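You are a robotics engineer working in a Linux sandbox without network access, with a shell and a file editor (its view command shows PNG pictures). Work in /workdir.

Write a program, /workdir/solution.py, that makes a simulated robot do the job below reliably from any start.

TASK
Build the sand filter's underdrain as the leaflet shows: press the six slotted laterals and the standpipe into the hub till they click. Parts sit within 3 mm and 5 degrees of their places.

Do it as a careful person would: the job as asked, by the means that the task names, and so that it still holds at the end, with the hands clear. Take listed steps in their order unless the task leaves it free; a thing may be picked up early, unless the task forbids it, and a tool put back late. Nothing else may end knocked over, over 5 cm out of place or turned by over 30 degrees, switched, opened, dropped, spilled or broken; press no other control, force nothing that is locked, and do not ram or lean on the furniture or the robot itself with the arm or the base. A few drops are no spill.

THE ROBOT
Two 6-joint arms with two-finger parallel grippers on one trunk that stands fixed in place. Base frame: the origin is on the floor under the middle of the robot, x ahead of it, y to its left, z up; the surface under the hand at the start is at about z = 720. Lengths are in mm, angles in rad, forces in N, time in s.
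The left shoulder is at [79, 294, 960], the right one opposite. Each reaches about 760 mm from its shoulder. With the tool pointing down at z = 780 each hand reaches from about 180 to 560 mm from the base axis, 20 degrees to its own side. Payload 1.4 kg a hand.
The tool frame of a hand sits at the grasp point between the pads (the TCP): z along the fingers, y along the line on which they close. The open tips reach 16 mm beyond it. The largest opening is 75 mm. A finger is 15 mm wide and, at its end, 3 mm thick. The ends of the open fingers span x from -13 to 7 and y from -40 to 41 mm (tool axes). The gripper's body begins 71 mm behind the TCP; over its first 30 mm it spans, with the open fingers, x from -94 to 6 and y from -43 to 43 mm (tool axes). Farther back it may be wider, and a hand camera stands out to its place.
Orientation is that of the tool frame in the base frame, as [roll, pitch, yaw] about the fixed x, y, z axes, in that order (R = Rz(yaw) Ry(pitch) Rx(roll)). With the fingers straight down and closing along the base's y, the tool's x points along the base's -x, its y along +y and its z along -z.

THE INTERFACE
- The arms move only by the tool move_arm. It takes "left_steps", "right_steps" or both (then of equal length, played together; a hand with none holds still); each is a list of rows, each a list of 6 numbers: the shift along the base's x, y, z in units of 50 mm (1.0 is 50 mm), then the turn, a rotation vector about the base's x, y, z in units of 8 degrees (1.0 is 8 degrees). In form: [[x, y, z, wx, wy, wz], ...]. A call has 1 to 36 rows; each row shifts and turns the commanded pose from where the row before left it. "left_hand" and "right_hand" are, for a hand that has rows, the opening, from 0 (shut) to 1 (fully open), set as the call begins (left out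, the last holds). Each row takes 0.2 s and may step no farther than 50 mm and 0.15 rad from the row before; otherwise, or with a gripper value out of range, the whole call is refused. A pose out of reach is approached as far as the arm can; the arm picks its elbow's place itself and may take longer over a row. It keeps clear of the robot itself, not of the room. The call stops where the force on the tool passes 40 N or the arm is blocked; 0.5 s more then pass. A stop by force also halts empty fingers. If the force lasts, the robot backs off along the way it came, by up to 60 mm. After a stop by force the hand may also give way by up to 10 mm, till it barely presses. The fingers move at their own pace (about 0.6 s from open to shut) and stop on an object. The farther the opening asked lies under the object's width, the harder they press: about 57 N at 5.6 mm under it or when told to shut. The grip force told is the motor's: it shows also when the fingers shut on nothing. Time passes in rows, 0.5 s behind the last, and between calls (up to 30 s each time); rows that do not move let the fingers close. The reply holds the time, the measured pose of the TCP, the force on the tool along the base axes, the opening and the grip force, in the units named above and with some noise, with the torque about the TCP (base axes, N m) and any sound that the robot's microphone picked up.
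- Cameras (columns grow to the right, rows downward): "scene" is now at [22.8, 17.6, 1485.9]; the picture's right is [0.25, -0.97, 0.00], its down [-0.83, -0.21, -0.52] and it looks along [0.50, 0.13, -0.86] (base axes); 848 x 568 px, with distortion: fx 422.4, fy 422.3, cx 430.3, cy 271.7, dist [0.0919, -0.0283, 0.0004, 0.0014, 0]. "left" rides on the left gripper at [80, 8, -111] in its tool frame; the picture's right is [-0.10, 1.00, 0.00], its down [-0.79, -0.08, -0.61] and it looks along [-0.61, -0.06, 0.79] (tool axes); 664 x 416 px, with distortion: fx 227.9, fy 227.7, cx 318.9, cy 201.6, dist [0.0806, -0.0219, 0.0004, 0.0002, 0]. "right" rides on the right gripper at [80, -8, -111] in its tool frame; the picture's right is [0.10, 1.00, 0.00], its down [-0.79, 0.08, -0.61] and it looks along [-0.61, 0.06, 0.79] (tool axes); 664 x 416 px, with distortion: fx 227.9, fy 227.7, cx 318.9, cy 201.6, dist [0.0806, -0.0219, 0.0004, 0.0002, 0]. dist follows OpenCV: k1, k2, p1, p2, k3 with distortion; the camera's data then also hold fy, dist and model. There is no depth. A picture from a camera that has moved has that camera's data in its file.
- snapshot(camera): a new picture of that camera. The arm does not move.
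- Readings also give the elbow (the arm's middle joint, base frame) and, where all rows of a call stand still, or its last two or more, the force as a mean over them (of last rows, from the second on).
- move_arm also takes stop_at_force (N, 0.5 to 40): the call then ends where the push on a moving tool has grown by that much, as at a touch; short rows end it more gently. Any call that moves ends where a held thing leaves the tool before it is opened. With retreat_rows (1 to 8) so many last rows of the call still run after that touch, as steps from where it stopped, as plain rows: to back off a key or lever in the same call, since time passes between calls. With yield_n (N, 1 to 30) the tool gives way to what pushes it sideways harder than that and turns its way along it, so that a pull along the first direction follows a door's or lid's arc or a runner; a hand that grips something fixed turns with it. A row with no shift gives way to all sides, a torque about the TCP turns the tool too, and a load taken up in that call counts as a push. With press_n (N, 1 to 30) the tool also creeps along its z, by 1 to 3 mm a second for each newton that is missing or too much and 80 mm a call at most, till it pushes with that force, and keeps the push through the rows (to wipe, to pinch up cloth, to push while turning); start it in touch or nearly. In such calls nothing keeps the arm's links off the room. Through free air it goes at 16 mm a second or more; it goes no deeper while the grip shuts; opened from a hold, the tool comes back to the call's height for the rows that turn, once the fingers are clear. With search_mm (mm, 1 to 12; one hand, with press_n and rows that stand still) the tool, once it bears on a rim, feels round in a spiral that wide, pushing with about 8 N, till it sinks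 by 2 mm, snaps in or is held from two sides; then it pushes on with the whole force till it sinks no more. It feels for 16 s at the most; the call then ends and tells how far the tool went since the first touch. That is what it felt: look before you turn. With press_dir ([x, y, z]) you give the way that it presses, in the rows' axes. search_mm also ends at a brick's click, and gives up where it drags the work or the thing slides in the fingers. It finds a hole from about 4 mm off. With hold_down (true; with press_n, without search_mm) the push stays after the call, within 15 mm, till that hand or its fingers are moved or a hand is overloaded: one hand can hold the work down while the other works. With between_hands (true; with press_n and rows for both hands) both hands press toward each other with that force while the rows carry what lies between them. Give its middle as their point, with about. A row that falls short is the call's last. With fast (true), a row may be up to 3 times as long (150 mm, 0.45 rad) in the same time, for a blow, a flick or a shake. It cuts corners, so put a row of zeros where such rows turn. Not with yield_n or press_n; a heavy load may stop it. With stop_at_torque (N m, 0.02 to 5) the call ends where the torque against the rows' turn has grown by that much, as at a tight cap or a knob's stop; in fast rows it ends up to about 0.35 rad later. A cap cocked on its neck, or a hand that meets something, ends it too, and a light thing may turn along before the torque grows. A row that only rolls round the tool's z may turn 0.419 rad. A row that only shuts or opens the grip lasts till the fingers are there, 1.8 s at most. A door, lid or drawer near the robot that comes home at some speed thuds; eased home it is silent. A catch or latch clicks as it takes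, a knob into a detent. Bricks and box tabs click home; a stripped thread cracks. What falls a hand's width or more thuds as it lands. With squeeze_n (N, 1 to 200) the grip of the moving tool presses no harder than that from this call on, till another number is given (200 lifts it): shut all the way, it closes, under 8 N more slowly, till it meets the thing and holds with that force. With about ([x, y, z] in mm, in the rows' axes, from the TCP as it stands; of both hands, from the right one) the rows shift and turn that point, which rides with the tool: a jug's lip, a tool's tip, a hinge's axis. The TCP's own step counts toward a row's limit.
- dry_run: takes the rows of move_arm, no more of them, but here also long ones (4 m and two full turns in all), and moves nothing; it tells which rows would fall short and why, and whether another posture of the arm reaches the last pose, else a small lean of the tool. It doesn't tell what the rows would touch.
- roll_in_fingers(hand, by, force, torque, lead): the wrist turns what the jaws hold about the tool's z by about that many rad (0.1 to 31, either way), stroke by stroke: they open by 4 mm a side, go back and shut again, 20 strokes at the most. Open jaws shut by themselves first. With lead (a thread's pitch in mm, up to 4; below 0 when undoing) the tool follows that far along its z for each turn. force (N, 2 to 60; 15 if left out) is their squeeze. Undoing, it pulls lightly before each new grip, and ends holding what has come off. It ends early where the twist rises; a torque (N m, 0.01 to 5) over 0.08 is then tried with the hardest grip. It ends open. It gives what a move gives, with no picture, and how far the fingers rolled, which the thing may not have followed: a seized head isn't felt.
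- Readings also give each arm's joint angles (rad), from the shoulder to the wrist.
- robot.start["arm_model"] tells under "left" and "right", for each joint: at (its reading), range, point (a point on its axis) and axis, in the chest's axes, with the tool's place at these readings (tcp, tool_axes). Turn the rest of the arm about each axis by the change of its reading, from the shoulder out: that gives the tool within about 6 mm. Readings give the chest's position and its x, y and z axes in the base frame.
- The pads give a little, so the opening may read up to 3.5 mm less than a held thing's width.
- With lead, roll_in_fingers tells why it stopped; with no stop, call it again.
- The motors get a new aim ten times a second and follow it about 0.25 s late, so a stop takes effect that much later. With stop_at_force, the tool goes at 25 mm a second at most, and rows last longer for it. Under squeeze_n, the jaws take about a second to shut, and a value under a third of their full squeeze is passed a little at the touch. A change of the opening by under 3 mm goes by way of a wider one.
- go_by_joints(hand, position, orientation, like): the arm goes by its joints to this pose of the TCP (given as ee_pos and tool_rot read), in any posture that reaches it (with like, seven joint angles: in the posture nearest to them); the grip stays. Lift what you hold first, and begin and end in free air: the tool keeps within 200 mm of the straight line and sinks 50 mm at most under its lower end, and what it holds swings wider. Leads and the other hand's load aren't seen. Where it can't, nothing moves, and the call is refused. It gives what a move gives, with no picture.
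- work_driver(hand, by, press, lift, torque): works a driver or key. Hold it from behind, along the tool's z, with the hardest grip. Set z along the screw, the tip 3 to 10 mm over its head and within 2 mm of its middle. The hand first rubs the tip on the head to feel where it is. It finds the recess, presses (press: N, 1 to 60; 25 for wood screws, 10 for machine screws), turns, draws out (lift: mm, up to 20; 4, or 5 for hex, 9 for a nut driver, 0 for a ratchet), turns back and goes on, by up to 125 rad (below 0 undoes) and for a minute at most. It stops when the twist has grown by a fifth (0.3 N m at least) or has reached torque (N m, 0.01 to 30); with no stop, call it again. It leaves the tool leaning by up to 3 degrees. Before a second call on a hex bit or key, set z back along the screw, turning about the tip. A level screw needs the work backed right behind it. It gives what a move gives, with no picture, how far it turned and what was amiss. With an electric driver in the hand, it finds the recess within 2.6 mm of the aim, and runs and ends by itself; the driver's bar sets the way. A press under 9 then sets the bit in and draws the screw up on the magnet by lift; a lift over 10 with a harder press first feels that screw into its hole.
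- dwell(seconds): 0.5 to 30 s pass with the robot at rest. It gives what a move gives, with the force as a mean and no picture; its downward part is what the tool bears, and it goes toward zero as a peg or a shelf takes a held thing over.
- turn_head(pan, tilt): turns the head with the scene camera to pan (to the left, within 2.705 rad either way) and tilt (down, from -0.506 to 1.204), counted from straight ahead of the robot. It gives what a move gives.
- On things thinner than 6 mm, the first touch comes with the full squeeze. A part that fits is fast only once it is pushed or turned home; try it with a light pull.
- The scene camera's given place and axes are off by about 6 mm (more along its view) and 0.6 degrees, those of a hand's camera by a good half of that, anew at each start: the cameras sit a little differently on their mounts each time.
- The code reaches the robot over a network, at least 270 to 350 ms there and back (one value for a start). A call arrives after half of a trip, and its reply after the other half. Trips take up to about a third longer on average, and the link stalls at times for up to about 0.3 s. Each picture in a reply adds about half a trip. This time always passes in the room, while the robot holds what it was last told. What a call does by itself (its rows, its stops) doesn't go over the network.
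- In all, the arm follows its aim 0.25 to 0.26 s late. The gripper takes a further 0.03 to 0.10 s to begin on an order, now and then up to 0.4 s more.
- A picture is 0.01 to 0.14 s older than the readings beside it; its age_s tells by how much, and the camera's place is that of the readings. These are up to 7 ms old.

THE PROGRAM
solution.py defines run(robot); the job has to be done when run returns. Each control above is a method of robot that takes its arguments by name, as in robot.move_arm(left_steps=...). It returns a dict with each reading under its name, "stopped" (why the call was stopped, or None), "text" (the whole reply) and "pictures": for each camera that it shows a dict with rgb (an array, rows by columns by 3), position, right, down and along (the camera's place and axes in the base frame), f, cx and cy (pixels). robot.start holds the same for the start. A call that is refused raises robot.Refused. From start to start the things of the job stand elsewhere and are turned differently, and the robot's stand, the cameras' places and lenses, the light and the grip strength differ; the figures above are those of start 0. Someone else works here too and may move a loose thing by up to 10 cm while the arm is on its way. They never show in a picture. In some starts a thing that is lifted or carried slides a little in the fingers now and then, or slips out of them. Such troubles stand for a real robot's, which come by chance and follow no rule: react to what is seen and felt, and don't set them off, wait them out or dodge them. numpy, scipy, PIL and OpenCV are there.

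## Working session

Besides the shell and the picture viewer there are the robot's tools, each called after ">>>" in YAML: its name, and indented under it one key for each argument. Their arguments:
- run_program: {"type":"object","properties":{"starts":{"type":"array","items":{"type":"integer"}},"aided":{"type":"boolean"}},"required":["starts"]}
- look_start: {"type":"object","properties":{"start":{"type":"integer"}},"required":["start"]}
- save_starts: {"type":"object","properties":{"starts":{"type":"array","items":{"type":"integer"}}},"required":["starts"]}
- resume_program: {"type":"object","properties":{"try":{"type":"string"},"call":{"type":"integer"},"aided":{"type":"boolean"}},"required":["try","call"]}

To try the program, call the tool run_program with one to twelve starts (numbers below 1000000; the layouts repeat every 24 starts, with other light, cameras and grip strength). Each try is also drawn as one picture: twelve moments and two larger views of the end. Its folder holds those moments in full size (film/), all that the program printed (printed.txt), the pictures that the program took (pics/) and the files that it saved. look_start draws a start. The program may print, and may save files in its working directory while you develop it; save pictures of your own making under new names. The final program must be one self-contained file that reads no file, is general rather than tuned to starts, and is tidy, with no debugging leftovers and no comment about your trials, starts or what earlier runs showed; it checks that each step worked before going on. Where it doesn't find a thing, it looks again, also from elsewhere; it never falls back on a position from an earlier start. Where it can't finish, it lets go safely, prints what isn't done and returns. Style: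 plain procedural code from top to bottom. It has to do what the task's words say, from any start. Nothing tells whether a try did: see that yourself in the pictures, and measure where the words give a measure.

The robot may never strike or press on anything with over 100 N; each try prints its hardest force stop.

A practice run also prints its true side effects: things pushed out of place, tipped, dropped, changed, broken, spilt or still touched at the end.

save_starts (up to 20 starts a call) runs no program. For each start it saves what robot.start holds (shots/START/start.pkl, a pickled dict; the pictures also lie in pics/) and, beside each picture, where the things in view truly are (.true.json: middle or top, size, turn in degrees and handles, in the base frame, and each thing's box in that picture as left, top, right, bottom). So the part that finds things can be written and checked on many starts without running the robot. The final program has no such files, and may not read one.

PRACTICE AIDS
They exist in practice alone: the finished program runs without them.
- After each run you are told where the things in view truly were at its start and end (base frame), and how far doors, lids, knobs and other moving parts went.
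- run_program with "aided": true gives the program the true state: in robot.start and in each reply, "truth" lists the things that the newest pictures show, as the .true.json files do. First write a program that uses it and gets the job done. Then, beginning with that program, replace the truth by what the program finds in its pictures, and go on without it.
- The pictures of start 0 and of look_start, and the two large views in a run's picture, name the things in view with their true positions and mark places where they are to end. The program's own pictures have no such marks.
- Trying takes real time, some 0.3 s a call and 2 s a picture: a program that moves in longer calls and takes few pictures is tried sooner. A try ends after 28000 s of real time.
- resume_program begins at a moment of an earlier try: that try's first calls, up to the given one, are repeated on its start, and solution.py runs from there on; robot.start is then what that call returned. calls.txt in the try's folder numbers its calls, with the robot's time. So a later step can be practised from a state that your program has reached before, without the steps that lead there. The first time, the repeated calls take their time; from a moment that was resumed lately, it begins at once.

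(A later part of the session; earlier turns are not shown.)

```bash
cd /workdir && ls && wc -l src/*.py dev/*.py && cat build.sh && cat src/a_head.py src/b_parts.py src/c_arm.py
```

```text
build.sh
dev
pics
runs
shots
solution.py
src
start0
    77 src/a_head.py
    95 src/b_parts.py
   192 src/c_arm.py
   170 src/d_eye.py
   139 src/e_table.py
   160 src/f_move.py
   124 src/g_plan.py
   238 src/h_task.py
    13 dev/a1.py
    13 dev/a2.py
    16 dev/a3.py
    11 dev/a4.py
    15 dev/a5.py
    27 dev/a6.py
    12 dev/an2.py
    51 dev/base0.py
    35 dev/cal1.py
    39 dev/cal2.py
    15 dev/cal3.py
    32 dev/cal4.py
     2 dev/cal5.py
     9 dev/cal6.py
    12 dev/d1.py
     6 dev/d2.py
    13 dev/d3.py
    33 dev/e1.py
    19 dev/e2.py
    28 dev/e3.py
    13 dev/e4.py
    43 dev/e5.py
    28 dev/e6.py
    21 dev/e7.py
     6 dev/e8.py
    12 dev/e9.py
     8 dev/edit.py
    17 dev/fing.py
   144 dev/fit0.py
    24 dev/fit1.py
    18 dev/fit2.py
    26 dev/fit3.py
    70 dev/hook.py
    25 dev/kin.py
    32 dev/kin0.py
    15 dev/kp.py
    40 dev/lay.py
     8 dev/lay_t.py
    56 dev/lib.py
     9 dev/load.py
    39 dev/mot0.py
    50 dev/mot1.py
    34 dev/pg.py
    27 dev/pg2.py
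    17 dev/rep.py
    83 dev/sim.py
     1 dev/st.py
    13 dev/t1.py
    14 dev/t2.py
    20 dev/t3.py
    20 dev/t4.py
    11 dev/t5.py
    25 dev/t6.py
    25 dev/t7.py
    12 dev/t8.py
    11 dev/t9.py
     6 dev/v.py
    27 dev/x1.py
    41 dev/x2.py
  2687 total
#!/bin/bash
# build.sh [dev]
cd /workdir
python - "$@" <<'PY'
import sys,glob
s='\n\n\n'.join(open(f).read().strip('\n') for f in sorted(glob.glob('src/*.py')))+'\n'
for name in sys.argv[1:]: s+=open(f'dev/{name}.py').read()
compile(s,'solution.py','exec'); open('solution.py','w').write(s); print(s.count('\n'),'lines')
PY
"""Build the sand filter's underdrain: six laterals in opposite pairs, then the standpipe.

Lengths are in mm and poses are 4 x 4 matrices in the base frame. A hub's frame lies in the
middle of its foot, x along a socket. A lateral's or the standpipe's frame lies in its
middle, x toward the spigot. A grip is the pose of the tool in the frame of the part.
"""
import itertools

import cv2
import numpy as np
from scipy.optimize import least_squares
from scipy.spatial.transform import Rotation

TABLE = 720.0
SIDE = {'left': 1, 'right': -1}
OTHER = {'left': 'right', 'right': 'left'}
X, Y, Z = np.eye(3)
inv = np.linalg.inv
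norm = np.linalg.norm

STATE = {}
ARM = {'left': {}, 'right': {}}


class Trouble(Exception):
    """A step did not work; the hands let go and the table is looked at anew."""


# ---------------------------------------------------------------- poses

def frame(position, rotation):
    T = np.eye(4)
    T[:3, :3], T[:3, 3] = rotation, position
    return T


def shift(x=0.0, y=0.0, z=0.0):
    return frame((x, y, z), np.eye(3))


def twist(v):
    """The pose of a shift v[:3] and a rotation vector v[3:]."""
    return frame(v[:3], cv2.Rodrigues(np.array(v[3:], float))[0])


def untwist(T):
    return np.r_[T[:3, 3], Rotation.from_matrix(T[:3, :3]).as_rotvec()]


def turn(axis, degrees):
    return twist(np.r_[0, 0, 0, axis * np.radians(degrees)])


def apply(T, points):
    return points @ T[:3, :3].T + T[:3, 3]


def heading(T):
    return np.degrees(np.arctan2(T[1, 0], T[0, 0]))


def wrap(degrees, period=360):
    return (degrees + period / 2) % period - period / 2


def apart(A, B):
    return norm(A[:3, 3] - B[:3, 3])


def flat(x, y, height, degrees):
    """A level pose at a height over the table."""
    return shift(x, y, TABLE + height) @ turn(Z, degrees)


DOWN = turn(Y, 180)


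# ---------------------------------------------------------------- the parts

def across(axis):
    u = np.cross(axis, Z if abs(axis[2]) < 0.9 else Y)
    return u / norm(u), np.cross(axis, u / norm(u))


def ring(axis, at, radius, lift=0.0, count=36):
    """Points of a circle round an axis, each with its tangent."""
    u, v = across(axis)
    a = np.arange(count)[:, None] * 2 * np.pi / count
    return np.hstack([Z * lift + axis * at + radius * (np.cos(a) * u + np.sin(a) * v),
                      np.cos(a) * v - np.sin(a) * u])


def segment(p, q, count=4):
    s = (np.arange(count)[:, None] + 0.5) / count
    return np.hstack([p + (q - p) * s, np.tile((q - p) / norm(q - p), (count, 1))])


def box(*spans):
    return np.array(list(itertools.product(*spans)), float)


def shape(name, edges, rods, fillers, **more):
    """Sharp edges, and cylinders (axis, from, to, radius, lift); fillers only hide things."""
    solids = rods + fillers
    hulls = [np.vstack([ring(a, s, r, lift, 12)[:, :3] for s in (s0, s1)])
             for a, s0, s1, r, lift in solids]
    skin = np.vstack([ring(a, s, r, lift, 8)[:, :3] for a, s0, s1, r, lift in solids
                      for s in np.linspace(s0, s1, int((s1 - s0) / 20) + 2)])
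    return dict(name=name, edges=np.vstack(edges), rods=rods, solids=solids, hulls=hulls,
                skin=skin, **more)


def hub_shape(filled=(), topped=False):
    """The hub, with laterals in these sockets and perhaps the standpipe."""
    edges = [ring(Z, 3, 45), ring(Z, 35.3, 29.1), ring(Z, 57.7, 23.4), ring(Z, 56.3, 16.5)]
    rods, fillers = [(Z, 0.5, 3, 45, 0), (Z, 4, 35.3, 29.1, 0), (Z, 35.3, 56.6, 23.4, 0)], []
    for k in range(6):
        axis = turn(Z, 60 * k)[:3, 0]
        edges += [ring(axis, 49.7, 13.7, 21, 24), ring(axis, 50.2, 11.2, 21, 24)]
        rods.append((axis, 26.5, 49.5, 13.7, 21))
        if k in filled:
            edges.append(ring(axis, 150, 14.1, 21, 24))
            rods += [(axis, 62, 142, 12.6, 21), (axis, 142, 150, 14.1, 21)]
            fillers += [(axis, 48, 63, 15.5, 21), (axis, 149, 153, 12, 21)]
    if topped:
        rods.append((Z, 58, 236, 20, 0))
    return shape('hub', edges, rods, fillers, height=0, width=45, span=72, spin=0, filled=filled, topped=topped)


def lateral_shape():
    corners = [apply(turn(X, 60 * k), Y * 16.2) for k in range(7)]
    edges = [ring(X, -60, 11.3), ring(X, -57, 14.1), ring(X, -49.1, 14.1), ring(X, 57, 9.5)]
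    for p, q in zip(corners, corners[1:]):
        edges += [segment(p + X * 31.1, p + X * 42.9), segment(p + X * 31.1, q + X * 31.1),
                  segment(p + X * 42.9, q + X * 42.9)]
    rods = [(X, -57, -49.1, 14.1, 0), (X, -49.1, 31.1, 12.65, 0), (X, 42.9, 56, 9.75, 0)]
    fillers = [(X, 31.1, 42.9, 14.3, 0), (X, -60, -56, 11.8, 0), (X, 55, 57.3, 9.8, 0)]
    return shape('lateral', edges, rods, fillers, height=14, width=24, span=44, spin=15, spigot=16)


def pipe_shape():
    edges = [ring(X, at, 19.8) for at in (-98.8, -81.1, -69.4, 80)] + [ring(X, 98.8, 15)]
    rods = [(X, -98.8, 80, 19.8, 0), (X, 80, 97, 16.35, 0)]
    return shape('standpipe', edges, rods, [(X, 96, 98.8, 15.3, 0)], height=28, width=39, span=51, spin=45,
                 spigot=21)


HUB, LATERAL, PIPE = hub_shape(), lateral_shape(), pipe_shape()
PIPE_REST = dict(hulls=[box((-62, 62), (-30, 30), (0, 14))])
SOCKETS = [turn(Z, 60 * k) @ shift(94, 0, 21) @ turn(Z, 180) for k in range(6)]
TOP_SOCKET = shift(z=136.5) @ turn(Y, 90)


def finger(side, opening):
    """Corners of a finger in the tool frame: its thin end, then its base."""
    end = [(7, 0, 16), (-8, 0, 16), (7, 3, 16), (-8, 3, 16)]
    knee = [(7, 0, -16), (-38, 0, -16), (7, 6, -16), (-38, 6, -16)]
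    base = [(7, 0, -62), (-92, 0, -45), (7, 25, -55), (7, 25, -66), (-92, 25, -45)]
    return [(np.array(p, float) + Y * opening / 2) * (1, side, 1) for p in (end + knee, knee + base)]


PALM = box((8, -94), (-45, 45), (-62, -101))


def hand_points(width):
    """Points on the fingers, the palm, the camera and the wrist, in the tool frame."""
    lines = [(7, 3, 16), (7, 6, -16), (7, 25, -55)], [(-8, 3, 16), (-38, 6, -16), (-92, 25, -45)]
    side = np.vstack([np.linspace(p, q, 5) for line in lines for p, q in zip(line, line[1:])]) + Y * width / 2
    return np.vstack([side, side * (1, -1, 1), PALM, box((66, 94), (-22, 0, 22), (-97, -125)),
                      box((10, -90), (-45, 45), (-150, -210))])


# ---------------------------------------------------------------- the arms

LOW = np.array([-2.4, -1.4, 0.42, -1.45, -1.42, -1.94])
HIGH = np.array([2.4, 2.0, 2.9, 1.45, 1.42, 1.94])
STIFFNESS = np.array([80, 80, 80, 11, 11, 10]) * 1000.0         # N mm per rad
FRICTION_UP = np.array([8, 20, 16, 16, 16, 13]) / 1000          # rad that a joint trails its aim
FRICTION_DOWN = np.array([8, 27, 20, 16, 16, 13]) / 1000
BACKLASH = np.array([2.5, 1.3, 0.3, 0.3, 0.6, 1.3]) / 1000
# How far an arm may be off: six joint zeros, its shoulder's place, its camera's pose.
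ARM_DOUBT = np.array([.012, .012, .012, .035, .04, .06, 7, 7, 4, 3, 3, 3, .006, .006, .006])
MOUNT = {h: frame((80.3, 8 * s, -110.4), Rotation.from_matrix(
    [[-.0975 * s, -.7872, -.6089], [.9952, -.0771 * s, -.0597 * s], [0, -.6118, .791]]).as_matrix())
    for h, s in SIDE.items()}


def forward(hand, q):
    """The tool's pose for six joint angles."""
    a, b, c = q[0], q[1] + q[2], q[1] + q[2] + q[3]
    out = 20 + 264 * np.sin(q[1]) - 60 * np.cos(b) + 245 * np.sin(b) + 74 * np.sin(c)
    up = 264 * np.cos(q[1]) + 60 * np.sin(b) + 245 * np.cos(b) + 74 * np.cos(c)
    R = np.linalg.multi_dot([cv2.Rodrigues(v)[0] for v in (a * Z, c * Y, q[4] * X, q[5] * Z)])
    wrist = [60 + out * np.cos(a), 300 * SIDE[hand] + out * np.sin(a), 960 + up]
    return frame(wrist + R @ [44, 0, 166.3], R)


def backward(hand, T):
    """The joint angles for a pose of the tool; the elbow is straight where it is too far."""
    w = T[:3, 3] - T[:3, :3] @ [44, 0, 166.3] - [60, 300 * SIDE[hand], 960]
    a = np.arctan2(w[1], w[0])
    M = turn(Z, -np.degrees(a))[:3, :3] @ T[:3, :3]
    c = np.arctan2(M[0, 2], M[2, 2]) % (2 * np.pi)
    out, up = np.hypot(w[0], w[1]) - 20 - 74 * np.sin(c), w[2] - 74 * np.cos(c)
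    fore = np.hypot(60, 245)
    bend = np.arccos(np.clip((out ** 2 + up ** 2 - 264 ** 2 - fore ** 2) / (528 * fore), -1, 1))
    q1 = np.arctan2(out, up) - np.arctan2(fore * np.sin(bend), 264 + fore * np.cos(bend))
    q2 = bend + np.arctan2(60, 245)
    return np.array([a, q1, q2, c - q1 - q2, -np.arcsin(np.clip(M[1, 2], -1, 1)),
                     np.arctan2(M[1, 0], M[1, 1])])


def true_pose(hand, q, errors=None):
    errors = ARM[hand]['errors'] if errors is None else errors
    return shift(*errors[6:9]) @ forward(hand, q + errors[:6])


def camera_pose(hand, q, errors=None):
    errors = ARM[hand]['errors'] if errors is None else errors
    return true_pose(hand, q, errors) @ MOUNT[hand] @ twist(errors[9:])


def angles_for(hand, T):
    errors = ARM[hand]['errors']
    return backward(hand, shift(*-errors[6:9]) @ T) - errors[:6]


def leeway(hand, *poses):
    """The least distance of a joint from its limit or of the elbow from straight; below zero
    where a pose is out of reach."""
    q = np.array([angles_for(hand, T) for T in poses])
    return min((q - LOW).min(), (HIGH - q).min(), (q[:, 2].min() - 0.24) ** 2 - 0.04)


def motor_angles(hand):
    j, s = STATE['reply'][hand + '_joint angles'], -SIDE[hand]
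    return np.array([s * j[0], j[1], j[3], j[4], s * (j[5] - np.pi / 2), s * j[6]])


def angles(hand):
    return motor_angles(hand) - BACKLASH * ARM[hand]['way']


def where(hand):
    return true_pose(hand, angles(hand))


def opening(hand):
    return STATE['reply'][hand + '_opening']


def held_pose(hand):
    return where(hand) @ inv(ARM[hand]['grip'])


def lead(way):
    """How far the aim has to run ahead of joints that go this way."""
    return way * (np.where(way > 0, FRICTION_UP, FRICTION_DOWN) + BACKLASH)


def lean(hand, force):
    """The offset of the aim with which the soft joints press with this force."""
    q = angles(hand)
    arms = [true_pose(hand, q + d)[:3, 3] - true_pose(hand, q)[:3, 3] for d in 1e-4 * np.eye(6)]
    return np.array(arms) / 1e-4 @ force / STIFFNESS


def send(aims, grips=None):
    """Take the hands through lists of aims (joint angles), together, and listen."""
    rows = {h: [] for h in aims}
    for i in range(max(map(len, aims.values()))):
        steps = {}
        for h in aims:
            q = aims[h][min(i, len(aims[h]) - 1)]
            old, new = forward(h, ARM[h]['aim']), forward(h, q)
            steps[h] = np.r_[new[:3, 3] - old[:3, 3], untwist(new @ inv(old))[3:]]
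            ARM[h]['aim'] = q
        count = 1 + int(max(max(norm(s[:3]) / 48, norm(s[3:]) / 0.145) for s in steps.values()))
        for h in aims:
            rows[h] += [(steps[h] / count / np.repeat([50, np.radians(8)], 3)).tolist()] * count
    widths = {h + '_hand': width / 75 for h, width in (grips or {}).items()}
    for i in range(0, max(map(len, rows.values())), 36):
        reply = STATE['robot'].move_arm(**{h + '_steps': rows[h][i:i + 36] for h in rows}, **widths)
        STATE['reply'] = reply
        STATE['clicks'] += str(reply.get('heard')).count('snap')
        cut_short = reply['stopped'] or [reply[k] for k in reply if 'out of reach' in k]
        if cut_short:
            for h in aims:
                ARM[h].update(aim=motor_angles(h), adrift=True)
        for h in ARM:
            if ARM[h]['held'] and opening(h) < 14:
                name, ARM[h]['held'] = ARM[h]['held']['part']['name'], None
                raise Trouble(f'the {name} slipped out of the {h} hand')
        if cut_short:
            raise Trouble(f'a move was cut short: {cut_short}')


def rest(hand, rows=2, width=None):
    send({hand: [ARM[hand]['aim']] * rows}, None if width is None else {hand: width})


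def aims_along(hand, path):
    """Aims that make the joints follow a path in spite of their friction."""
    aims, last = [], angles(hand)
    for q in path:
        moves = abs(q - last) > 0.002
        ARM[hand]['way'] = np.where(moves, np.sign(q - last), ARM[hand]['way'])
        last = np.where(moves, q, last)
        aims.append(last + lead(ARM[hand]['way']))
    return aims


def eased(count):
    s = np.arange(1, count + 1) / count
    return 0.3 * s + 0.35 * (1 - np.cos(np.pi * s))


def straight(hand, start, goal, step=15.0):
    """Joint angles along the tool's straight way."""
    change = untwist(inv(start) @ goal)
    count = 1 + int(max(norm(change[:3]) / step, norm(change[3:]) / 0.06))
    return [np.clip(angles_for(hand, start @ twist(change * s)), LOW - 0.04, HIGH + 0.04)
            for s in eased(count)]


def slide(goals, step=15.0):
    """Move the hands straight to their goals."""
    aims = {h: aims_along(h, straight(h, where(h), goals[h], step)) for h in goals}
    send({h: aims[h] + aims[h][-1:] for h in aims})


def nudge(goals, forces=None):
    """One short move in which each aim keeps the lead that its joint is seen to need; forces
    are added to what the hands press with."""
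    aims = {}
    for hand, goal in goals.items():
        arm, target = ARM[hand], angles_for(hand, goal)
        ahead = arm['aim'] - angles(hand)
        if forces:
            ahead += lean(hand, forces[hand])
        else:
            turns = (target - angles(hand)) * arm['way'] < -0.004
            arm['way'] = np.where(turns, -arm['way'], arm['way'])
            ahead = np.where(turns, 0.7 * lead(arm['way']), ahead)
        aim = np.clip(target + ahead, LOW - 0.1, HIGH + 0.1)
        aims[hand] = [(arm['aim'] + aim) / 2, aim, aim]
    send(aims)


def creep(hand, goal, step):
    """Move a hand straight to a goal in nudges."""
    start = where(hand)
    count = 1 + int(apart(start, goal) / step)
    for i in range(count):
        nudge({hand: start @ twist(untwist(inv(start) @ goal) * (i + 1) / count)})
    if apart(where(hand), goal) > 3:
        nudge({hand: goal})
    if apart(where(hand), goal) > 7:
        raise Trouble(f'the {hand} hand does not get to its place')


def relax(hands):
    """Take back the force with which the hands press or pull."""
    send({h: [motor_angles(h)] * 2 for h in hands})
```

```bash
cd /workdir && cat src/d_eye.py src/e_table.py
```

```text
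# ---------------------------------------------------------------- seeing

def project(view, points):
    """Pixels of points given in the base frame."""
    p = apply(inv(view['pose']), points)
    x, y = (p[..., i] / np.maximum(p[..., 2], 0.45 * norm(p, axis=-1)) for i in (0, 1))
    k1, k2, p1, p2, k3 = view['dist']
    r2 = np.minimum(x * x + y * y, 3.2)
    d = 1 + r2 * (k1 + r2 * (k2 + r2 * k3))
    return np.stack([view['f'] * (x * d + 2 * p1 * x * y + p2 * (r2 + 2 * x * x)) + view['cx'],
                     view['fy'] * (y * d + p1 * (r2 + 2 * y * y) + 2 * p2 * x * y) + view['cy']], -1)


def sample(image, pixels, kind=cv2.INTER_LINEAR):
    return cv2.remap(image, pixels.astype(np.float32), None, kind)


def cover(view, pose, hulls, border=3):
    """Leave out of a view what these convex bodies hide."""
    for hull in hulls:
        corners = cv2.convexHull(project(view, apply(pose, hull)).round().astype(np.int32))
        cv2.fillConvexPoly(view['free'], corners, 0)
        cv2.polylines(view['free'], [corners], True, 0, 2 * border)


def develop(picture):
    """A view: the camera's given pose, the picture's brightness, warmth and gradients."""
    view = {k: picture[k] for k in ('f', 'fy', 'cx', 'cy', 'dist')}
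    axes = np.transpose([picture['right'], picture['down'], picture['along']])
    view['pose'] = frame(picture['position'], Rotation.from_matrix(axes).as_matrix())
    rgb = cv2.GaussianBlur(picture['rgb'].astype(np.float32), (0, 0), 0.6)
    view['light'] = rgb.mean(2)
    tint = cv2.GaussianBlur(rgb[..., 0] - rgb[..., 2], (0, 0), 0.7)
    view['warmth'] = tint / (3 * view['light'] + 20)
    gain = 1 / np.sqrt(cv2.blur(view['light'], (15, 15)) / 128 + 0.1)
    view['slopes'] = np.dstack([cv2.Scharr(c, -1, dx, 1 - dx) / 32 * gain
                                for c in (view['light'], 0.7 * tint) for dx in (1, 0)])
    view['free'] = np.pad(np.ones(np.subtract(tint.shape, 8), np.float32), 4)
    return view


def look(camera):
    """Take a picture; a hand comes to rest first, and its own fingers are left out."""
    if camera != 'scene':
        for _ in range(4):
            before = where(camera)
            rest(camera, 1)
            if apart(before, where(camera)) < 1.2:
                break
    view = develop(STATE['robot'].snapshot(camera=camera)['pictures'][camera])
    if camera == 'scene':
        return view
    view['angles'] = backward(camera, view['pose'] @ inv(MOUNT[camera])) - BACKLASH * ARM[camera]['way']
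    view['pose'], view['tool'] = camera_pose(camera, view['angles']), true_pose(camera, view['angles'])
    cover(view, view['tool'], finger(1, opening(camera)) + finger(-1, opening(camera)) + [PALM], 4)
    return view


def hidden(part, points, eye):
    """Which points of a part lie behind its own cylinders."""
    rays = (eye - points) / norm(eye - points, axis=1)[:, None]
    behind = np.zeros(len(points), bool)
    for axis, s0, s1, radius, lift in part['solids']:
        p = points - Z * lift
        along, rate = p @ axis, rays @ axis + 1e-9
        a, b = 1 - rate ** 2 + 1e-9, (p * rays).sum(1) - along * rate
        square = b * b - a * ((p * p).sum(1) - along ** 2 - (radius - 0.35) ** 2)
        root = np.sqrt(np.maximum(square, 0))
        ends = np.sort([(s0 + 0.35 - along) / rate, (s1 - 0.35 - along) / rate], 0)
        behind |= np.minimum((root - b) / a, ends[1]) > np.maximum((-root - b) / a, ends[0]).clip(0)
    return behind


def outline(part, eye):
    """All points of a part that can show as edges from the eye, with their tangents."""
    edges = [part['edges']]
    for axis, s0, s1, radius, lift in part['rods']:
        out = eye - Z * lift - axis * (eye - Z * lift).dot(axis)
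        c = min(radius / norm(out), 0.999)
        for side in (1, -1):
            p = Z * lift + radius * (c * out + side * np.sqrt(1 - c * c) * np.cross(axis, out)) / norm(out)
            edges.append(segment(p + axis * s0, p + axis * s1, int((s1 - s0) / 3) + 1))
    return np.vstack(edges)


def match_edges(view, part, pose, width):
    """A part's visible edge points, their normals in the picture, the way to the picture's
    edge along these, and that edge's strength."""
    eye = apply(inv(pose), view['pose'][:3, 3])
    edges = outline(part, eye)
    pixels = project(view, apply(pose, edges[:, :3]))
    tangent = project(view, apply(pose, edges[:, :3] + edges[:, 3:])) - pixels
    normal = tangent[:, ::-1] * (-1, 1) / (norm(tangent, axis=1)[:, None] + 1e-9)
    steps = np.arange(-width - 0.5, width + 0.6, 0.5)
    slopes = sample(view['slopes'], pixels[:, None] + normal[:, None] * steps[:, None], cv2.INTER_CUBIC)
    strength = norm(np.einsum('nscd,nd->nsc', slopes.reshape(len(edges), -1, 2, 2), normal), axis=2)
    a, b, c = strength[:, :-2], strength[:, 1:-1], strength[:, 2:]
    peaks = b * ((b >= a) & (b > c))
    best = np.arange(len(edges)), (np.sqrt(peaks) * np.exp(-0.7 * (steps[1:-1] / width) ** 2)).argmax(1)
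    way = steps[1:-1][best[1]] + (0.25 * (a - c) / np.minimum(a - 2 * b + c, -1e-6))[best].clip(-0.5, 0.5)
    shows = ~hidden(part, edges[:, :3], eye) & (sample(view['free'], pixels[None])[0] > 0.9)
    shows &= norm(tangent, axis=1) > 0.25 * np.median(norm(tangent, axis=1))
    return shows, edges[:, :3], normal, way, peaks[best]


def fit(views, part, guess, doubt, widths=(6, 5, 4, 3, 2, 1.5, 1.5), start=None):
    """Fit a part's pose to the pictures' edges, near a guess with a doubt of (mm, mm, mm,
    degrees, degrees, degrees) in its own axes. Gives the pose and the share of edges met."""
    prior = np.diag(1 / np.r_[doubt[:3], np.radians(doubt[3:])] ** 2)
    probes = np.diag([0.1] * 3 + [0.001] * 3)
    pose = guess if start is None else start
    for width in widths:
        A, b, met = prior.copy(), -prior @ untwist(inv(guess) @ pose), []
        for view in views:
            shows, *found = match_edges(view, part, pose, width)
            points, normal, way, strength = (f[shows] for f in found)
            moved = project(view, np.array([apply(pose @ twist(d), points) for d in [np.zeros(6), *probes]]))
            J = ((moved[1:] - moved[0]) * normal).sum(2).T / probes.diagonal()
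            trust = np.clip((strength - 1.5) / 6, 0, 1)
            step = np.zeros(6)
            for _ in range(3):
                weight = 2 * trust / (1 + ((way - J @ step) / (0.3 * width)) ** 2)
                step = np.linalg.solve(A + J.T @ (J * weight[:, None]), b + J.T @ (weight * way))
            A, b = A + J.T @ (J * weight[:, None]), b + J.T @ (weight * way)
            met += list(np.clip(2 * trust, 0, 1) * np.exp(-(way / 0.7) ** 2))
        pose = pose @ twist(np.linalg.solve(A, b))
    return pose, np.sum(met) / max(len(met), 50)


def polish(views, part, guess, doubt, start=None):
    """Fit, then try afresh from beside the best pose for as long as that meets more edges."""
    pose, quality = fit(views, part, guess, doubt, start=start)
    hops = np.diag(np.r_[np.minimum(doubt[:3], 5), np.radians(np.minimum(doubt[3:], 4))])
    for _ in range(3):
        tries = [fit(views, part, guess, doubt, (4, 3, 2, 1.5, 1.5), pose @ twist(hop)) for hop in [*hops, *-hops]]
        other, better = max(tries, key=lambda t: t[1])
        if better < quality + 0.015:
            break
        pose, quality = other, better
    return fit(views, part, guess, doubt, (1.5, 1.5, 1.5), pose)


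def seek(view, part, guess, radius, doubt):
    """Fit a part that may lie within a radius of the guess, across the line of sight."""
    shows, points, normal = match_edges(view, part, guess, 1)[:3]
    if shows.sum() < 20:
        return guess, 0.0
    ray = guess[:3, 3] - view['pose'][:3, 3]
    steps = np.arange(-radius, radius + 1, 2.5)
    shifts = np.array(list(itertools.product(steps, steps))) @ across(ray / norm(ray))
    pixels = project(view, apply(guess, points[shows]) + shifts[:, None])
    slopes = [sample(view['slopes'], pixels + normal[shows] * d) for d in (-1.5, 0, 1.5)]
    strength = norm((np.reshape(slopes, (3, len(shifts), -1, 2, 2)) * normal[shows, None]).sum(4), axis=3)
    score = (strength.max(0).clip(1, 8) * sample(view['free'], pixels)).mean(1).astype(np.float32)
    peaks = score * (score == cv2.dilate(score.reshape(len(steps), -1), np.ones((3, 3))).ravel())
    best = [np.zeros(3), *shifts[np.argsort(-peaks)[:2 + radius // 15]]]
    return max((fit([view], part, shift(*s) @ guess, doubt) for s in best), key=lambda t: t[1])


def sight(view, thing, radius, doubt=(15, 15, 2.5, 0.5, 0.7, 8)):
    """The pose of a level thing that should lie within a radius of where it was seen last."""
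    part, old = thing['part'], thing['pose']
    rough = seek(view, part, old, radius, np.add(doubt, (0, 0, 8, 0, 1, 0)))[0]
    level = flat(*rough[:2, 3], old[2, 3] - TABLE, heading(rough))
    pose, quality = polish([view], part, level, doubt, rough)
    if quality < 0.38 or apart(pose, old) > radius + 8:
        raise Trouble(f"the {part['name']} is not where it was")
    return pose


# ---------------------------------------------------------------- the table, seen from the head

CELL, CORNER, SIZE = 4, np.array([0, -800]), np.array([250, 400])
HEAD_POSES = [(0.05, 1.0), (0.35, 0.9), (-0.3, 0.9), (0.05, 1.15)]
SCENE_DOUBT = (8, 8, 4, 1, 2, 10)


def cells(points):
    return np.clip((points[..., :2] - CORNER) / CELL, 0, SIZE - 1).round().astype(np.int32)


def paint(grid, points, value):
    cv2.fillConvexPoly(grid, cv2.convexHull(cells(points)[:, ::-1].copy()), float(value))


def disc(radius):
    return cv2.getStructuringElement(cv2.MORPH_ELLIPSE, (2 * round(radius / CELL) + 1,) * 2)


def top_view(view, image, height):
    """An image laid on a level plane, cell by cell."""
    x, y = np.indices(SIZE) * CELL + CORNER[:, None, None]
    pixels = project(view, np.dstack([x, y, np.full(x.shape, TABLE + height)]))
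    return sample(np.float32(image * view['free']), pixels)


def mark_wood(view):
    """Note how far each pixel is something other than wood, and how light it is against wood."""
    middle = project(view, box(range(350, 600, 10), range(-250, 400, 10), [TABLE]))[None]
    wood = np.percentile(sample(view['warmth'], middle), 60)
    view['other'] = np.clip((wood - 0.04 - view['warmth']) / 0.05, 0, 1)
    view['shade'] = view['light'] / np.median(sample(view['light'], middle))


def spot(view, part, count):
    """Level poses where a blotch of the part's size and shade lies on the wood."""
    dark = part is HUB
    alike = np.clip((1.25 - view['shade'] if dark else view['shade'] - 0.5) / 0.3, 0, 1)
    image = top_view(view, view['other'] * alike, 24 if dark else part['height'])
    length, width = (0, 42) if dark else (part['skin'][:, 0].max() - 14, part['width'] / 2 + 1)
    x, y = np.mgrid[-30:31, -30:31] * CELL
    turns = np.arange(0, 1 if dark else 180, 6)
    scores = []
    for a in np.radians(turns):
        out = np.hypot((abs(x * np.cos(a) + y * np.sin(a)) - length).clip(0), y * np.cos(a) - x * np.sin(a)) - width
        inner, outer = out < -2, (out > 5) & (out < 18)
        scores.append(cv2.filter2D(image, -1, inner / inner.sum() - outer / outer.sum()))
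    score, which = np.max(scores, 0), np.argmax(scores, 0)
    x, y = np.indices(SIZE) * CELL + CORNER[:, None, None]
    score[(x < 200) | (np.hypot(x - 60, abs(y) - 300) > 830) | (abs(y) > 660)] = 0
    peaks = np.argwhere((score == cv2.dilate(score, disc(16))) & (score > 0.25))
    peaks = sorted(peaks, key=lambda p: -score[tuple(p)])[:count]
    return [flat(*(CORNER + CELL * p), part['height'], turns[which[tuple(p)]]) for p in peaks]


def find(view, part, count, least):
    """Up to count such parts on the table, the best fit first."""
    turns = range(0, 60, 12) if part is HUB else (0, 180)
    found = [max((seek(view, part, guess @ turn(Z, a), 10, SCENE_DOUBT) for a in turns), key=lambda t: t[1])
             for guess in spot(view, part, count + 5)]
    poses = []
    for pose, quality in sorted(found, key=lambda t: -t[1]):
        if quality > least and all(apart(pose, p) > 22 for p in poses):
            poses.append(pose)
    return [dict(part=part, pose=flat(*p[:2, 3], part['height'], heading(p))) for p in poses[:count]]


def sits_at(view, part, seat):
    """Whether a part sits in a socket, rather than before it or not at all."""
    fits = [fit([view], part, seat @ shift(-back), (8, 4, 3, 1, 3, 5)) for back in (0, 30, 42)]
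    pose, quality = max(fits, key=lambda t: t[1])
    return quality > 0.45 and apart(pose, seat) < 9


def read_table(view):
    """The hub with what is in it, and the loose parts; nothing if the hub does not show."""
    mark_wood(view)
    hubs = find(view, HUB, 1, 0.33)
    if not hubs:
        return []
    pose = hubs[0]['pose']
    filled = tuple(k for k in range(6) if sits_at(view, LATERAL, pose @ SOCKETS[k]))
    hub = dict(part=hub_shape(filled, sits_at(view, PIPE, pose @ TOP_SOCKET)), pose=pose)
    hub['pose'] = sight(view, hub, 5, SCENE_DOUBT)
    hub['pose'] = flat(*hub['pose'][:2, 3], 0, heading(hub['pose']))
    cover(view, hub['pose'], hub['part']['hulls'], 2)
    things = [hub]
    for part, count, least in ((PIPE, 1 - hub['part']['topped'], 0.6), (LATERAL, 6 - len(filled), 0.5)):
        for thing in find(view, part, count, least) if count else ():
            cover(view, thing['pose'], part['hulls'], 2)
            things.append(thing)
    return things


def map_table(view, things):
    """Map how high the other things stand. The leaflet is told from the wall by its print."""
    paper = cv2.morphologyEx(view['shade'], cv2.MORPH_CLOSE, np.ones((31, 31)))
    ink = np.uint8((view['shade'] < 0.55 * paper) & (view['other'] * view['free'] > 0.9))
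    solid = view['other'] * cv2.dilate(cv2.erode(ink, np.ones((2, 2))), np.ones((41, 41)))
    standing, heights = 1, np.zeros(SIZE, np.float32)
    for height in range(0, 300, 20):
        layer = cv2.morphologyEx(np.uint8(top_view(view, solid, height) > 0.5), cv2.MORPH_OPEN, disc(8))
        standing = standing & cv2.morphologyEx(layer, cv2.MORPH_CLOSE, disc(12))
        heights += 20 * standing
    # Near the robot, what is not wood is the floor beyond the table's edge, or something low.
    i, j = cells(np.array([500, 430]))
    heights[:i] = np.minimum(heights[:i], 50)
    heights[:i, :j] = 0
    STATE['clutter'] = heights
    if 'table' not in STATE:
        STATE['table'] = np.zeros(SIZE, np.uint8)
        paint(STATE['table'], np.vstack([apply(t['pose'], t['part']['skin']) for t in things]), 1)
        STATE['table'] = cv2.erode(STATE['table'], disc(20))
        STATE['rests'] = [dict(part=PIPE_REST, pose=shift(z=-PIPE['height']) @ t['pose'])
                          for t in things if t['part'] is PIPE]
    for thing in things:
        if thing['part'] is PIPE and all(apart(thing['pose'], rest['pose']) > 45 for rest in STATE['rests']):
            thing['pose'][2, 3] = TABLE + 20


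def survey():
    """Look over the table with the hands parked, from more than one side if a part is missing."""
    best = 0, None, None
    for pan, tilt in HEAD_POSES:
        if STATE.get('head') != (pan, tilt):
            STATE['head'], STATE['reply'] = (pan, tilt), STATE['robot'].turn_head(pan=pan, tilt=tilt)
        view = look('scene')
        things = read_table(view)
        count = len(things) + sum(len(t['part']['filled']) + t['part']['topped'] for t in things[:1])
        if count > best[0]:
            best = count, view, things
        if count == 8:
            break
    if not best[0]:
        raise Trouble('the hub is not to be seen')
    STATE['things'], STATE['hub'] = best[2], best[2][0]
    map_table(*best[1:])
```

```bash
cd /workdir && cat src/f_move.py src/g_plan.py
```

```text
# ---------------------------------------------------------------- moving among the things

PARK = {h: shift(130, 570 * s, 950) @ turn(Z, 60 * s) @ DOWN for h, s in SIDE.items()}


def ground(margin, without=(), more=()):
    """A map of how high things reach over the table, each grown by a margin."""
    things = [t for t in STATE['things'] + STATE['rests'] if not any(t is w for w in without)]
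    hulls = [apply(t['pose'], hull) for t in things for hull in t['part']['hulls']] + list(more)
    heights = np.zeros(SIZE, np.float32)
    for hull in sorted(hulls, key=lambda points: points[:, 2].max()):
        paint(heights, hull, hull[:, 2].max() - TABLE)
    return cv2.dilate(np.maximum(heights, STATE['clutter']), disc(margin))


def headroom(heights, points, *poses):
    """How far points stay above the map at these poses."""
    p = np.vstack([apply(T, points) for T in poses])
    return (p[:, 2] - TABLE - heights[tuple(cells(p).T)]).min()


def on_table(point):
    return STATE['table'][tuple(cells(point))] > 0


def laden(part, grip):
    """Points on a hand and on the part that it holds."""
    return np.vstack([hand_points(part['width']), apply(inv(grip), part['skin'])])


def body(hand):
    held = ARM[hand]['held']
    return laden(held['part'], ARM[hand]['grip']) if held else hand_points(opening(hand))


def route(hand, start, goal, heights, points):
    """The lowest clear way between two poses: where it begins above the start, its joint
    angles, and where it ends above the goal. It may bend toward the shoulder."""
    for rise, bend in sorted(itertools.product(range(0, 260, 10), (0, 150, 300)), key=sum):
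        level = min(start[2, 3], goal[2, 3]) + rise
        a, b = (shift(z=max(level - T[2, 3], 0)) @ T for T in (start, goal))
        if headroom(heights, points, a, b) < 12:
            continue
        qa, qb = (np.clip(angles_for(hand, T), LOW, HIGH) for T in (a, b))
        middle = (qa + qb) / 2
        pulled = shift(-bend * np.cos(middle[0]), -bend * np.sin(middle[0])) @ forward(hand, middle)
        middle = np.clip(backward(hand, pulled), LOW, HIGH)
        count = 2 + int(max((apart(a, b) + bend) / 22, abs(qb - qa).max() / 0.07))
        path = [(1 - s) ** 2 * qa + 2 * s * (1 - s) * middle + s * s * qb for s in eased(count)]
        if headroom(heights, points, *(true_pose(hand, q) for q in path)) >= 12:
            return a, path, b
    return None


def travel(hand, goal, width=None):
    """Take a hand up, across and down to a pose, clear of the things and the other hand."""
    start, other = where(hand), OTHER[hand]
    heights = ground(16, [ARM[h]['held'] for h in ARM], [apply(where(other), body(other))])
    way = route(hand, start, goal, heights, body(hand) if width is None else hand_points(width))
    if not way:
        raise Trouble(f'the {hand} hand has no clear way')
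    up = straight(hand, start, way[0], 10) if apart(start, way[0]) > 1 else []
    down = straight(hand, way[2], goal, 10) if apart(way[2], goal) > 1 else []
    aims = aims_along(hand, up + way[1] + down)
    send({hand: aims + aims[-1:]}, None if width is None else {hand: width})


def park(hand):
    """Take a hand out of the head's view; after a stop, its aim is set anew there."""
    if apart(where(hand), PARK[hand]) > 40:
        travel(hand, PARK[hand])
    if ARM[hand]['adrift']:
        q, reply = angles_for(hand, PARK[hand]), STATE['reply']
        T = forward(hand, q)
        STATE['reply'] = STATE['robot'].go_by_joints(
            hand=hand, position=T[:3, 3].tolist(), like=list(reply[hand + '_joint angles']),
            orientation=Rotation.from_matrix(T[:3, :3]).as_euler('xyz').tolist())
        ARM[hand].update(aim=q, adrift=False)


def viewpoints(hand, target, places, pitches, rolls, heights):
    """Clear poses in reach from which a target lies at one of these places in the tool frame."""
    bearing = np.degrees(np.arctan2(target[1] - 300 * SIDE[hand], target[0] - 60))
    poses = [shift(*target) @ turn(Z, bearing + swing) @ turn(X, roll) @ turn(Y, -pitch) @ DOWN @ inv(shift(*place))
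             for swing, pitch, roll, place in itertools.product(range(-60, 61, 15), pitches, rolls, places)]
    return [T for T in poses if leeway(hand, T) > 0.12 and headroom(heights, hand_points(75), T) > 30]


def unlike(hand, poses, seen):
    """The pose whose joint angles differ most from all that were seen from."""
    return max(poses, key=lambda T: min(norm(angles_for(hand, T) - q) for q in seen))


def misfit(unknowns, hand, sightings, hub):
    """How badly arm errors and a turn of the hub explain the sightings, in standard deviations."""
    errors, middle = unknowns[:15] * ARM_DOUBT, hub @ turn(Z, unknowns[15]) @ shift(z=30)
    terms = [unknowns[:15], unknowns[15:] / 1.5]
    for q, seen in sightings:
        camera = camera_pose(hand, q, errors)
        pose = camera @ seen @ shift(z=30)
        ray = (pose - camera)[:3, 3] / apart(pose, camera)
        terms += [np.array([*across(ray), ray]) @ (pose - middle)[:3, 3] / (0.5, 0.4, 0.8),
                  np.degrees(untwist(inv(middle) @ pose)[3:]) / 0.4]
    return np.concatenate(terms)


def calibrate(hand):
    """Look at the hub from several sides, and fit the arm's errors so that the sightings agree."""
    hub, sightings, tried = STATE['hub'], [], []
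    poses = viewpoints(hand, hub['pose'][:3, 3] + 30 * Z, [(25, y, 105) for y in (-35, 0, 35)],
                       (0, 20, 40), (-20, 0, 20), ground(30))
    while poses and len(sightings) < 6 and len(tried) < len(sightings) + 3:
        pose = unlike(hand, poses, tried) if tried else min(poses, key=lambda T: norm(angles_for(hand, T)[3:]))
        tried.append(angles_for(hand, pose))
        travel(hand, pose, 75)
        view = look(hand)
        try:
            seen = sight(view, hub, 25 if sightings else 50, (15, 15, 12, 5, 5, 8))
        except Trouble:
            continue
        sightings.append((view['angles'], inv(view['pose']) @ seen))
        fitted = least_squares(misfit, np.zeros(16), args=(hand, sightings, hub['pose']), loss='soft_l1')
        ARM[hand]['errors'] = fitted.x[:15] * ARM_DOUBT
    if len(sightings) < 6 or abs(fitted.fun).mean() > 1.2:
        ARM[hand]['errors'] = np.zeros(15)
        raise Trouble(f'the sightings of the hub from the {hand} hand do not agree')
    ARM[hand]['calibrated'] = True


def pick(hand, thing, spin, grip):
    """Grip a part that is rolled by spin, after a look from afar and one from near by."""
    part = thing['part']
    for back, radius in ((85, 25), (40, 10)):
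        travel(hand, thing['pose'] @ turn(X, spin) @ grip @ shift(z=-back), part['span'])
        thing['pose'] = sight(look(hand), thing, radius)
    goal = thing['pose'] @ turn(X, spin) @ grip
    creep(hand, goal, 11)
    rest(hand, 5, 0)
    if abs(opening(hand) - part['width']) > 4:
        raise Trouble(f"the {hand} hand has not got the {part['name']}")
    ARM[hand].update(held=thing, grip=grip, home=goal)


def release(hand):
    """Open a hand and draw it back along its fingers."""
    held, ARM[hand]['held'] = ARM[hand]['held'], None
    if held:
        held['pose'] = held_pose(hand)
    rest(hand, 4, min(max(opening(hand), 24) + 22, 75))
    slide({hand: where(hand) @ shift(z=-45)}, 8)


def put_down(hand, goal):
    """Set what a hand holds on the table, with the tool at this pose."""
    travel(hand, shift(z=18) @ goal)
    creep(hand, shift(z=-1) @ goal, 7)
    relax([hand])
    release(hand)


# ---------------------------------------------------------------- planning

WORK = np.array([400, 30])
LATERAL_GRIPS = [shift(-12, 0, 8) @ turn(Y, -pitch) @ DOWN for pitch in (25, 30, 20, 35, 15, 40)]
PIPE_GRIPS = [shift(-86) @ turn(Y, -pitch) @ turn(Z, flip) @ DOWN @ shift(z=-8)
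              for flip, pitches in ((180, (15, 25, 0, 35)), (0, (30, 45))) for pitch in pitches]


def carrying_grips(part):
    if part['name'] == 'hub':
        return [shift(z=56) @ turn(Z, a) @ turn(Y, -pitch) @ DOWN
                for pitch in (15, 0, 30, 45) for a in range(0, 360, 15)]
    places = (0, -25) if part is LATERAL else (0, -45, 45, -86)
    return [shift(x, 0, 8) @ turn(Y, -pitch) @ turn(Z, flip) @ DOWN
            for pitch in (15, 0, 30, 40) for x in places for flip in (0, 180)]


def holds(hand, thing, grips):
    """The ways to grip a thing where it is, each a spin about its axis and a grip, the easy first."""
    part, heights, found = thing['part'], ground(8, [thing]), []
    points = hand_points(part['span'])
    for spin, grip in itertools.product(range(-part['spin'], part['spin'] + 1, 5), grips):
        poses = [thing['pose'] @ turn(X, spin) @ grip @ shift(z=-back) for back in (0, 40, 85)]
        room = leeway(hand, *poses)
        if room > 0.03 and headroom(heights, points, *poses) > -2:
            found.append((abs(spin) - 150 * min(room, 0.15), spin, grip))
    return [way[1:] for way in sorted(found, key=lambda way: way[0])]


def plan_carry(thing, goals):
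    """A hand, a spin, a grip and the first of the goals to which it can carry a thing."""
    part, heights = thing['part'], ground(16, [thing])
    ways = [(min(leeway(h, thing['pose'] @ turn(X, spin) @ grip), 0.25), h, spin, grip)
            for h in ARM for spin, grip in holds(h, thing, carrying_grips(part))]
    for goal in goals:
        rated = [(min(room, leeway(h, goal @ grip)), h, spin, grip) for room, h, spin, grip in ways]
        for room, hand, spin, grip in sorted(rated, key=lambda r: abs(r[2]) / 150 - r[0])[:4]:
            if room > 0.03 and headroom(heights, hand_points(part['span']), goal @ grip) > 0 and route(
                    hand, thing['pose'] @ turn(X, spin) @ grip, goal @ grip, heights, laden(part, grip)):
                return hand, spin, grip, goal
    return None


def pair_grips(pose, k, choice, heights, margin):
    """With the hub at this pose: for each hand a socket of pair k, a lateral, a spin and a grip.
    A choice gives each hand a loose lateral with its holds, or None to back a seated one."""
    plan = {}
    sockets = sorted((k, k + 3), key=lambda s: -(pose @ SOCKETS[s])[1, 3])
    for hand, socket, (thing, ways) in zip(ARM, sockets, choice):
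        seats = [pose @ SOCKETS[socket] @ shift(-back) for back in (0, 45)]
        if (thing is None) != (socket in STATE['hub']['part']['filled']):
            return None
        for spin, grip in ways[:8]:
            poses = [seat @ grip for seat in seats]
            if leeway(hand, *poses) > margin and headroom(heights, laden(LATERAL, grip), *poses) > 2:
                plan[hand] = socket, thing, spin, grip
                break
        else:
            return None
    return plan


def choices():
    """Which laterals the hands may take next, each from its own side, those near by first."""
    loose = sorted((t for t in STATE['things'] if t['part'] is LATERAL), key=lambda t: t['pose'][1, 3])
    share, backing = (len(loose) + 1) // 2, (None, [(0, grip) for grip in LATERAL_GRIPS])
    left, right = ([(t, holds(h, t, LATERAL_GRIPS)) for t in loose[::-SIDE[h]][:share]] for h in ARM)
    pairs = [(a, b) for a in left + [backing] for b in right + [backing] if a[0] is not b[0] and a[1] and b[1]]
    return sorted(pairs, key=lambda pair: sum(norm(t['pose'][:2, 3] - WORK) for t, _ in pair if t))


def open_pairs():
    """The pairs of sockets to fill next; one that is half filled comes first."""
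    filled = STATE['hub']['part']['filled']
    return [k for k in range(3) if (k in filled) != (k + 3 in filled)] or [k for k in range(3) if k not in filled]


def plan_pair():
    """A way to fit the next pair with the hub where it is."""
    hub = STATE['hub']
    for choice, k in itertools.product(choices(), open_pairs()):
        plan = pair_grips(hub['pose'], k, choice, ground(10, [hub, choice[0][0], choice[1][0]]), 0.06)
        if plan and on_table(hub['pose'][:3, 3]):
            return plan
    return None


def hub_places():
    """Clear places for the hub at which the next pair can be fitted, the handiest first."""
    hub, places = STATE['hub'], []
    for x, y, skew, k in itertools.product(range(320, 521, 20), range(-60, 181, 20), range(-24, 25, 8), open_pairs()):
        swing = wrap(90 + skew - 60 * k - heading(hub['pose']), 180)
        cost = norm((x, y) - WORK) + 0.3 * norm((x, y) - hub['pose'][:2, 3]) + 2 * abs(skew) + 0.5 * abs(swing)
        places.append((cost, k, flat(x, y, 0, heading(hub['pose']) + swing)))
    heights = ground(28, [hub])
    places = [(k, pose) for _, k, pose in sorted(places, key=lambda p: p[0])
              if on_table(pose[:3, 3] - 10 * X) and headroom(heights, hub['part']['skin'], pose) > -1]
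    for choice in choices():
        heights = ground(20, [hub, choice[0][0], choice[1][0]])
        yield from (pose for k, pose in places if pair_grips(pose, k, choice, heights, 0.14))


def free_places(thing, middle, headings):
    """Clear places on the table for a lateral or the standpipe, from a middle outward."""
    part, heights = thing['part'], ground(32, [thing])
    spots = sorted(box(range(300, 601, 30), range(-450, 451, 30)), key=lambda p: norm(p - middle))
    poses = (flat(*p, min(part['height'], 20), a) for p in spots if on_table(p) for a in headings)
    return (T for T in poses if headroom(heights, part['skin'], T) > -3 and apart(T, thing['pose']) > 40)


def pipe_grip(thing):
    """A hand, a spin, a grip and a turn about the hub with which the standpipe can be fitted."""
    hub, best = STATE['hub']['pose'], (0.1, None)
    for hand in ('right', 'left'):
        ways = holds(hand, thing, PIPE_GRIPS)
        for grip in PIPE_GRIPS:
            spins = [spin for spin, g in ways if g is grip]
            for swing in range(0, 360 if spins else 0, 10):
                seat = hub @ turn(Z, swing) @ TOP_SOCKET @ grip
                room = min(leeway(hand, seat, shift(z=45) @ seat), 0.4) * (1 - abs(spins[0]) / 90)
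                best = max(best, (room, (hand, spins[0], grip, swing)), key=lambda b: b[0])
    return best[1]
```

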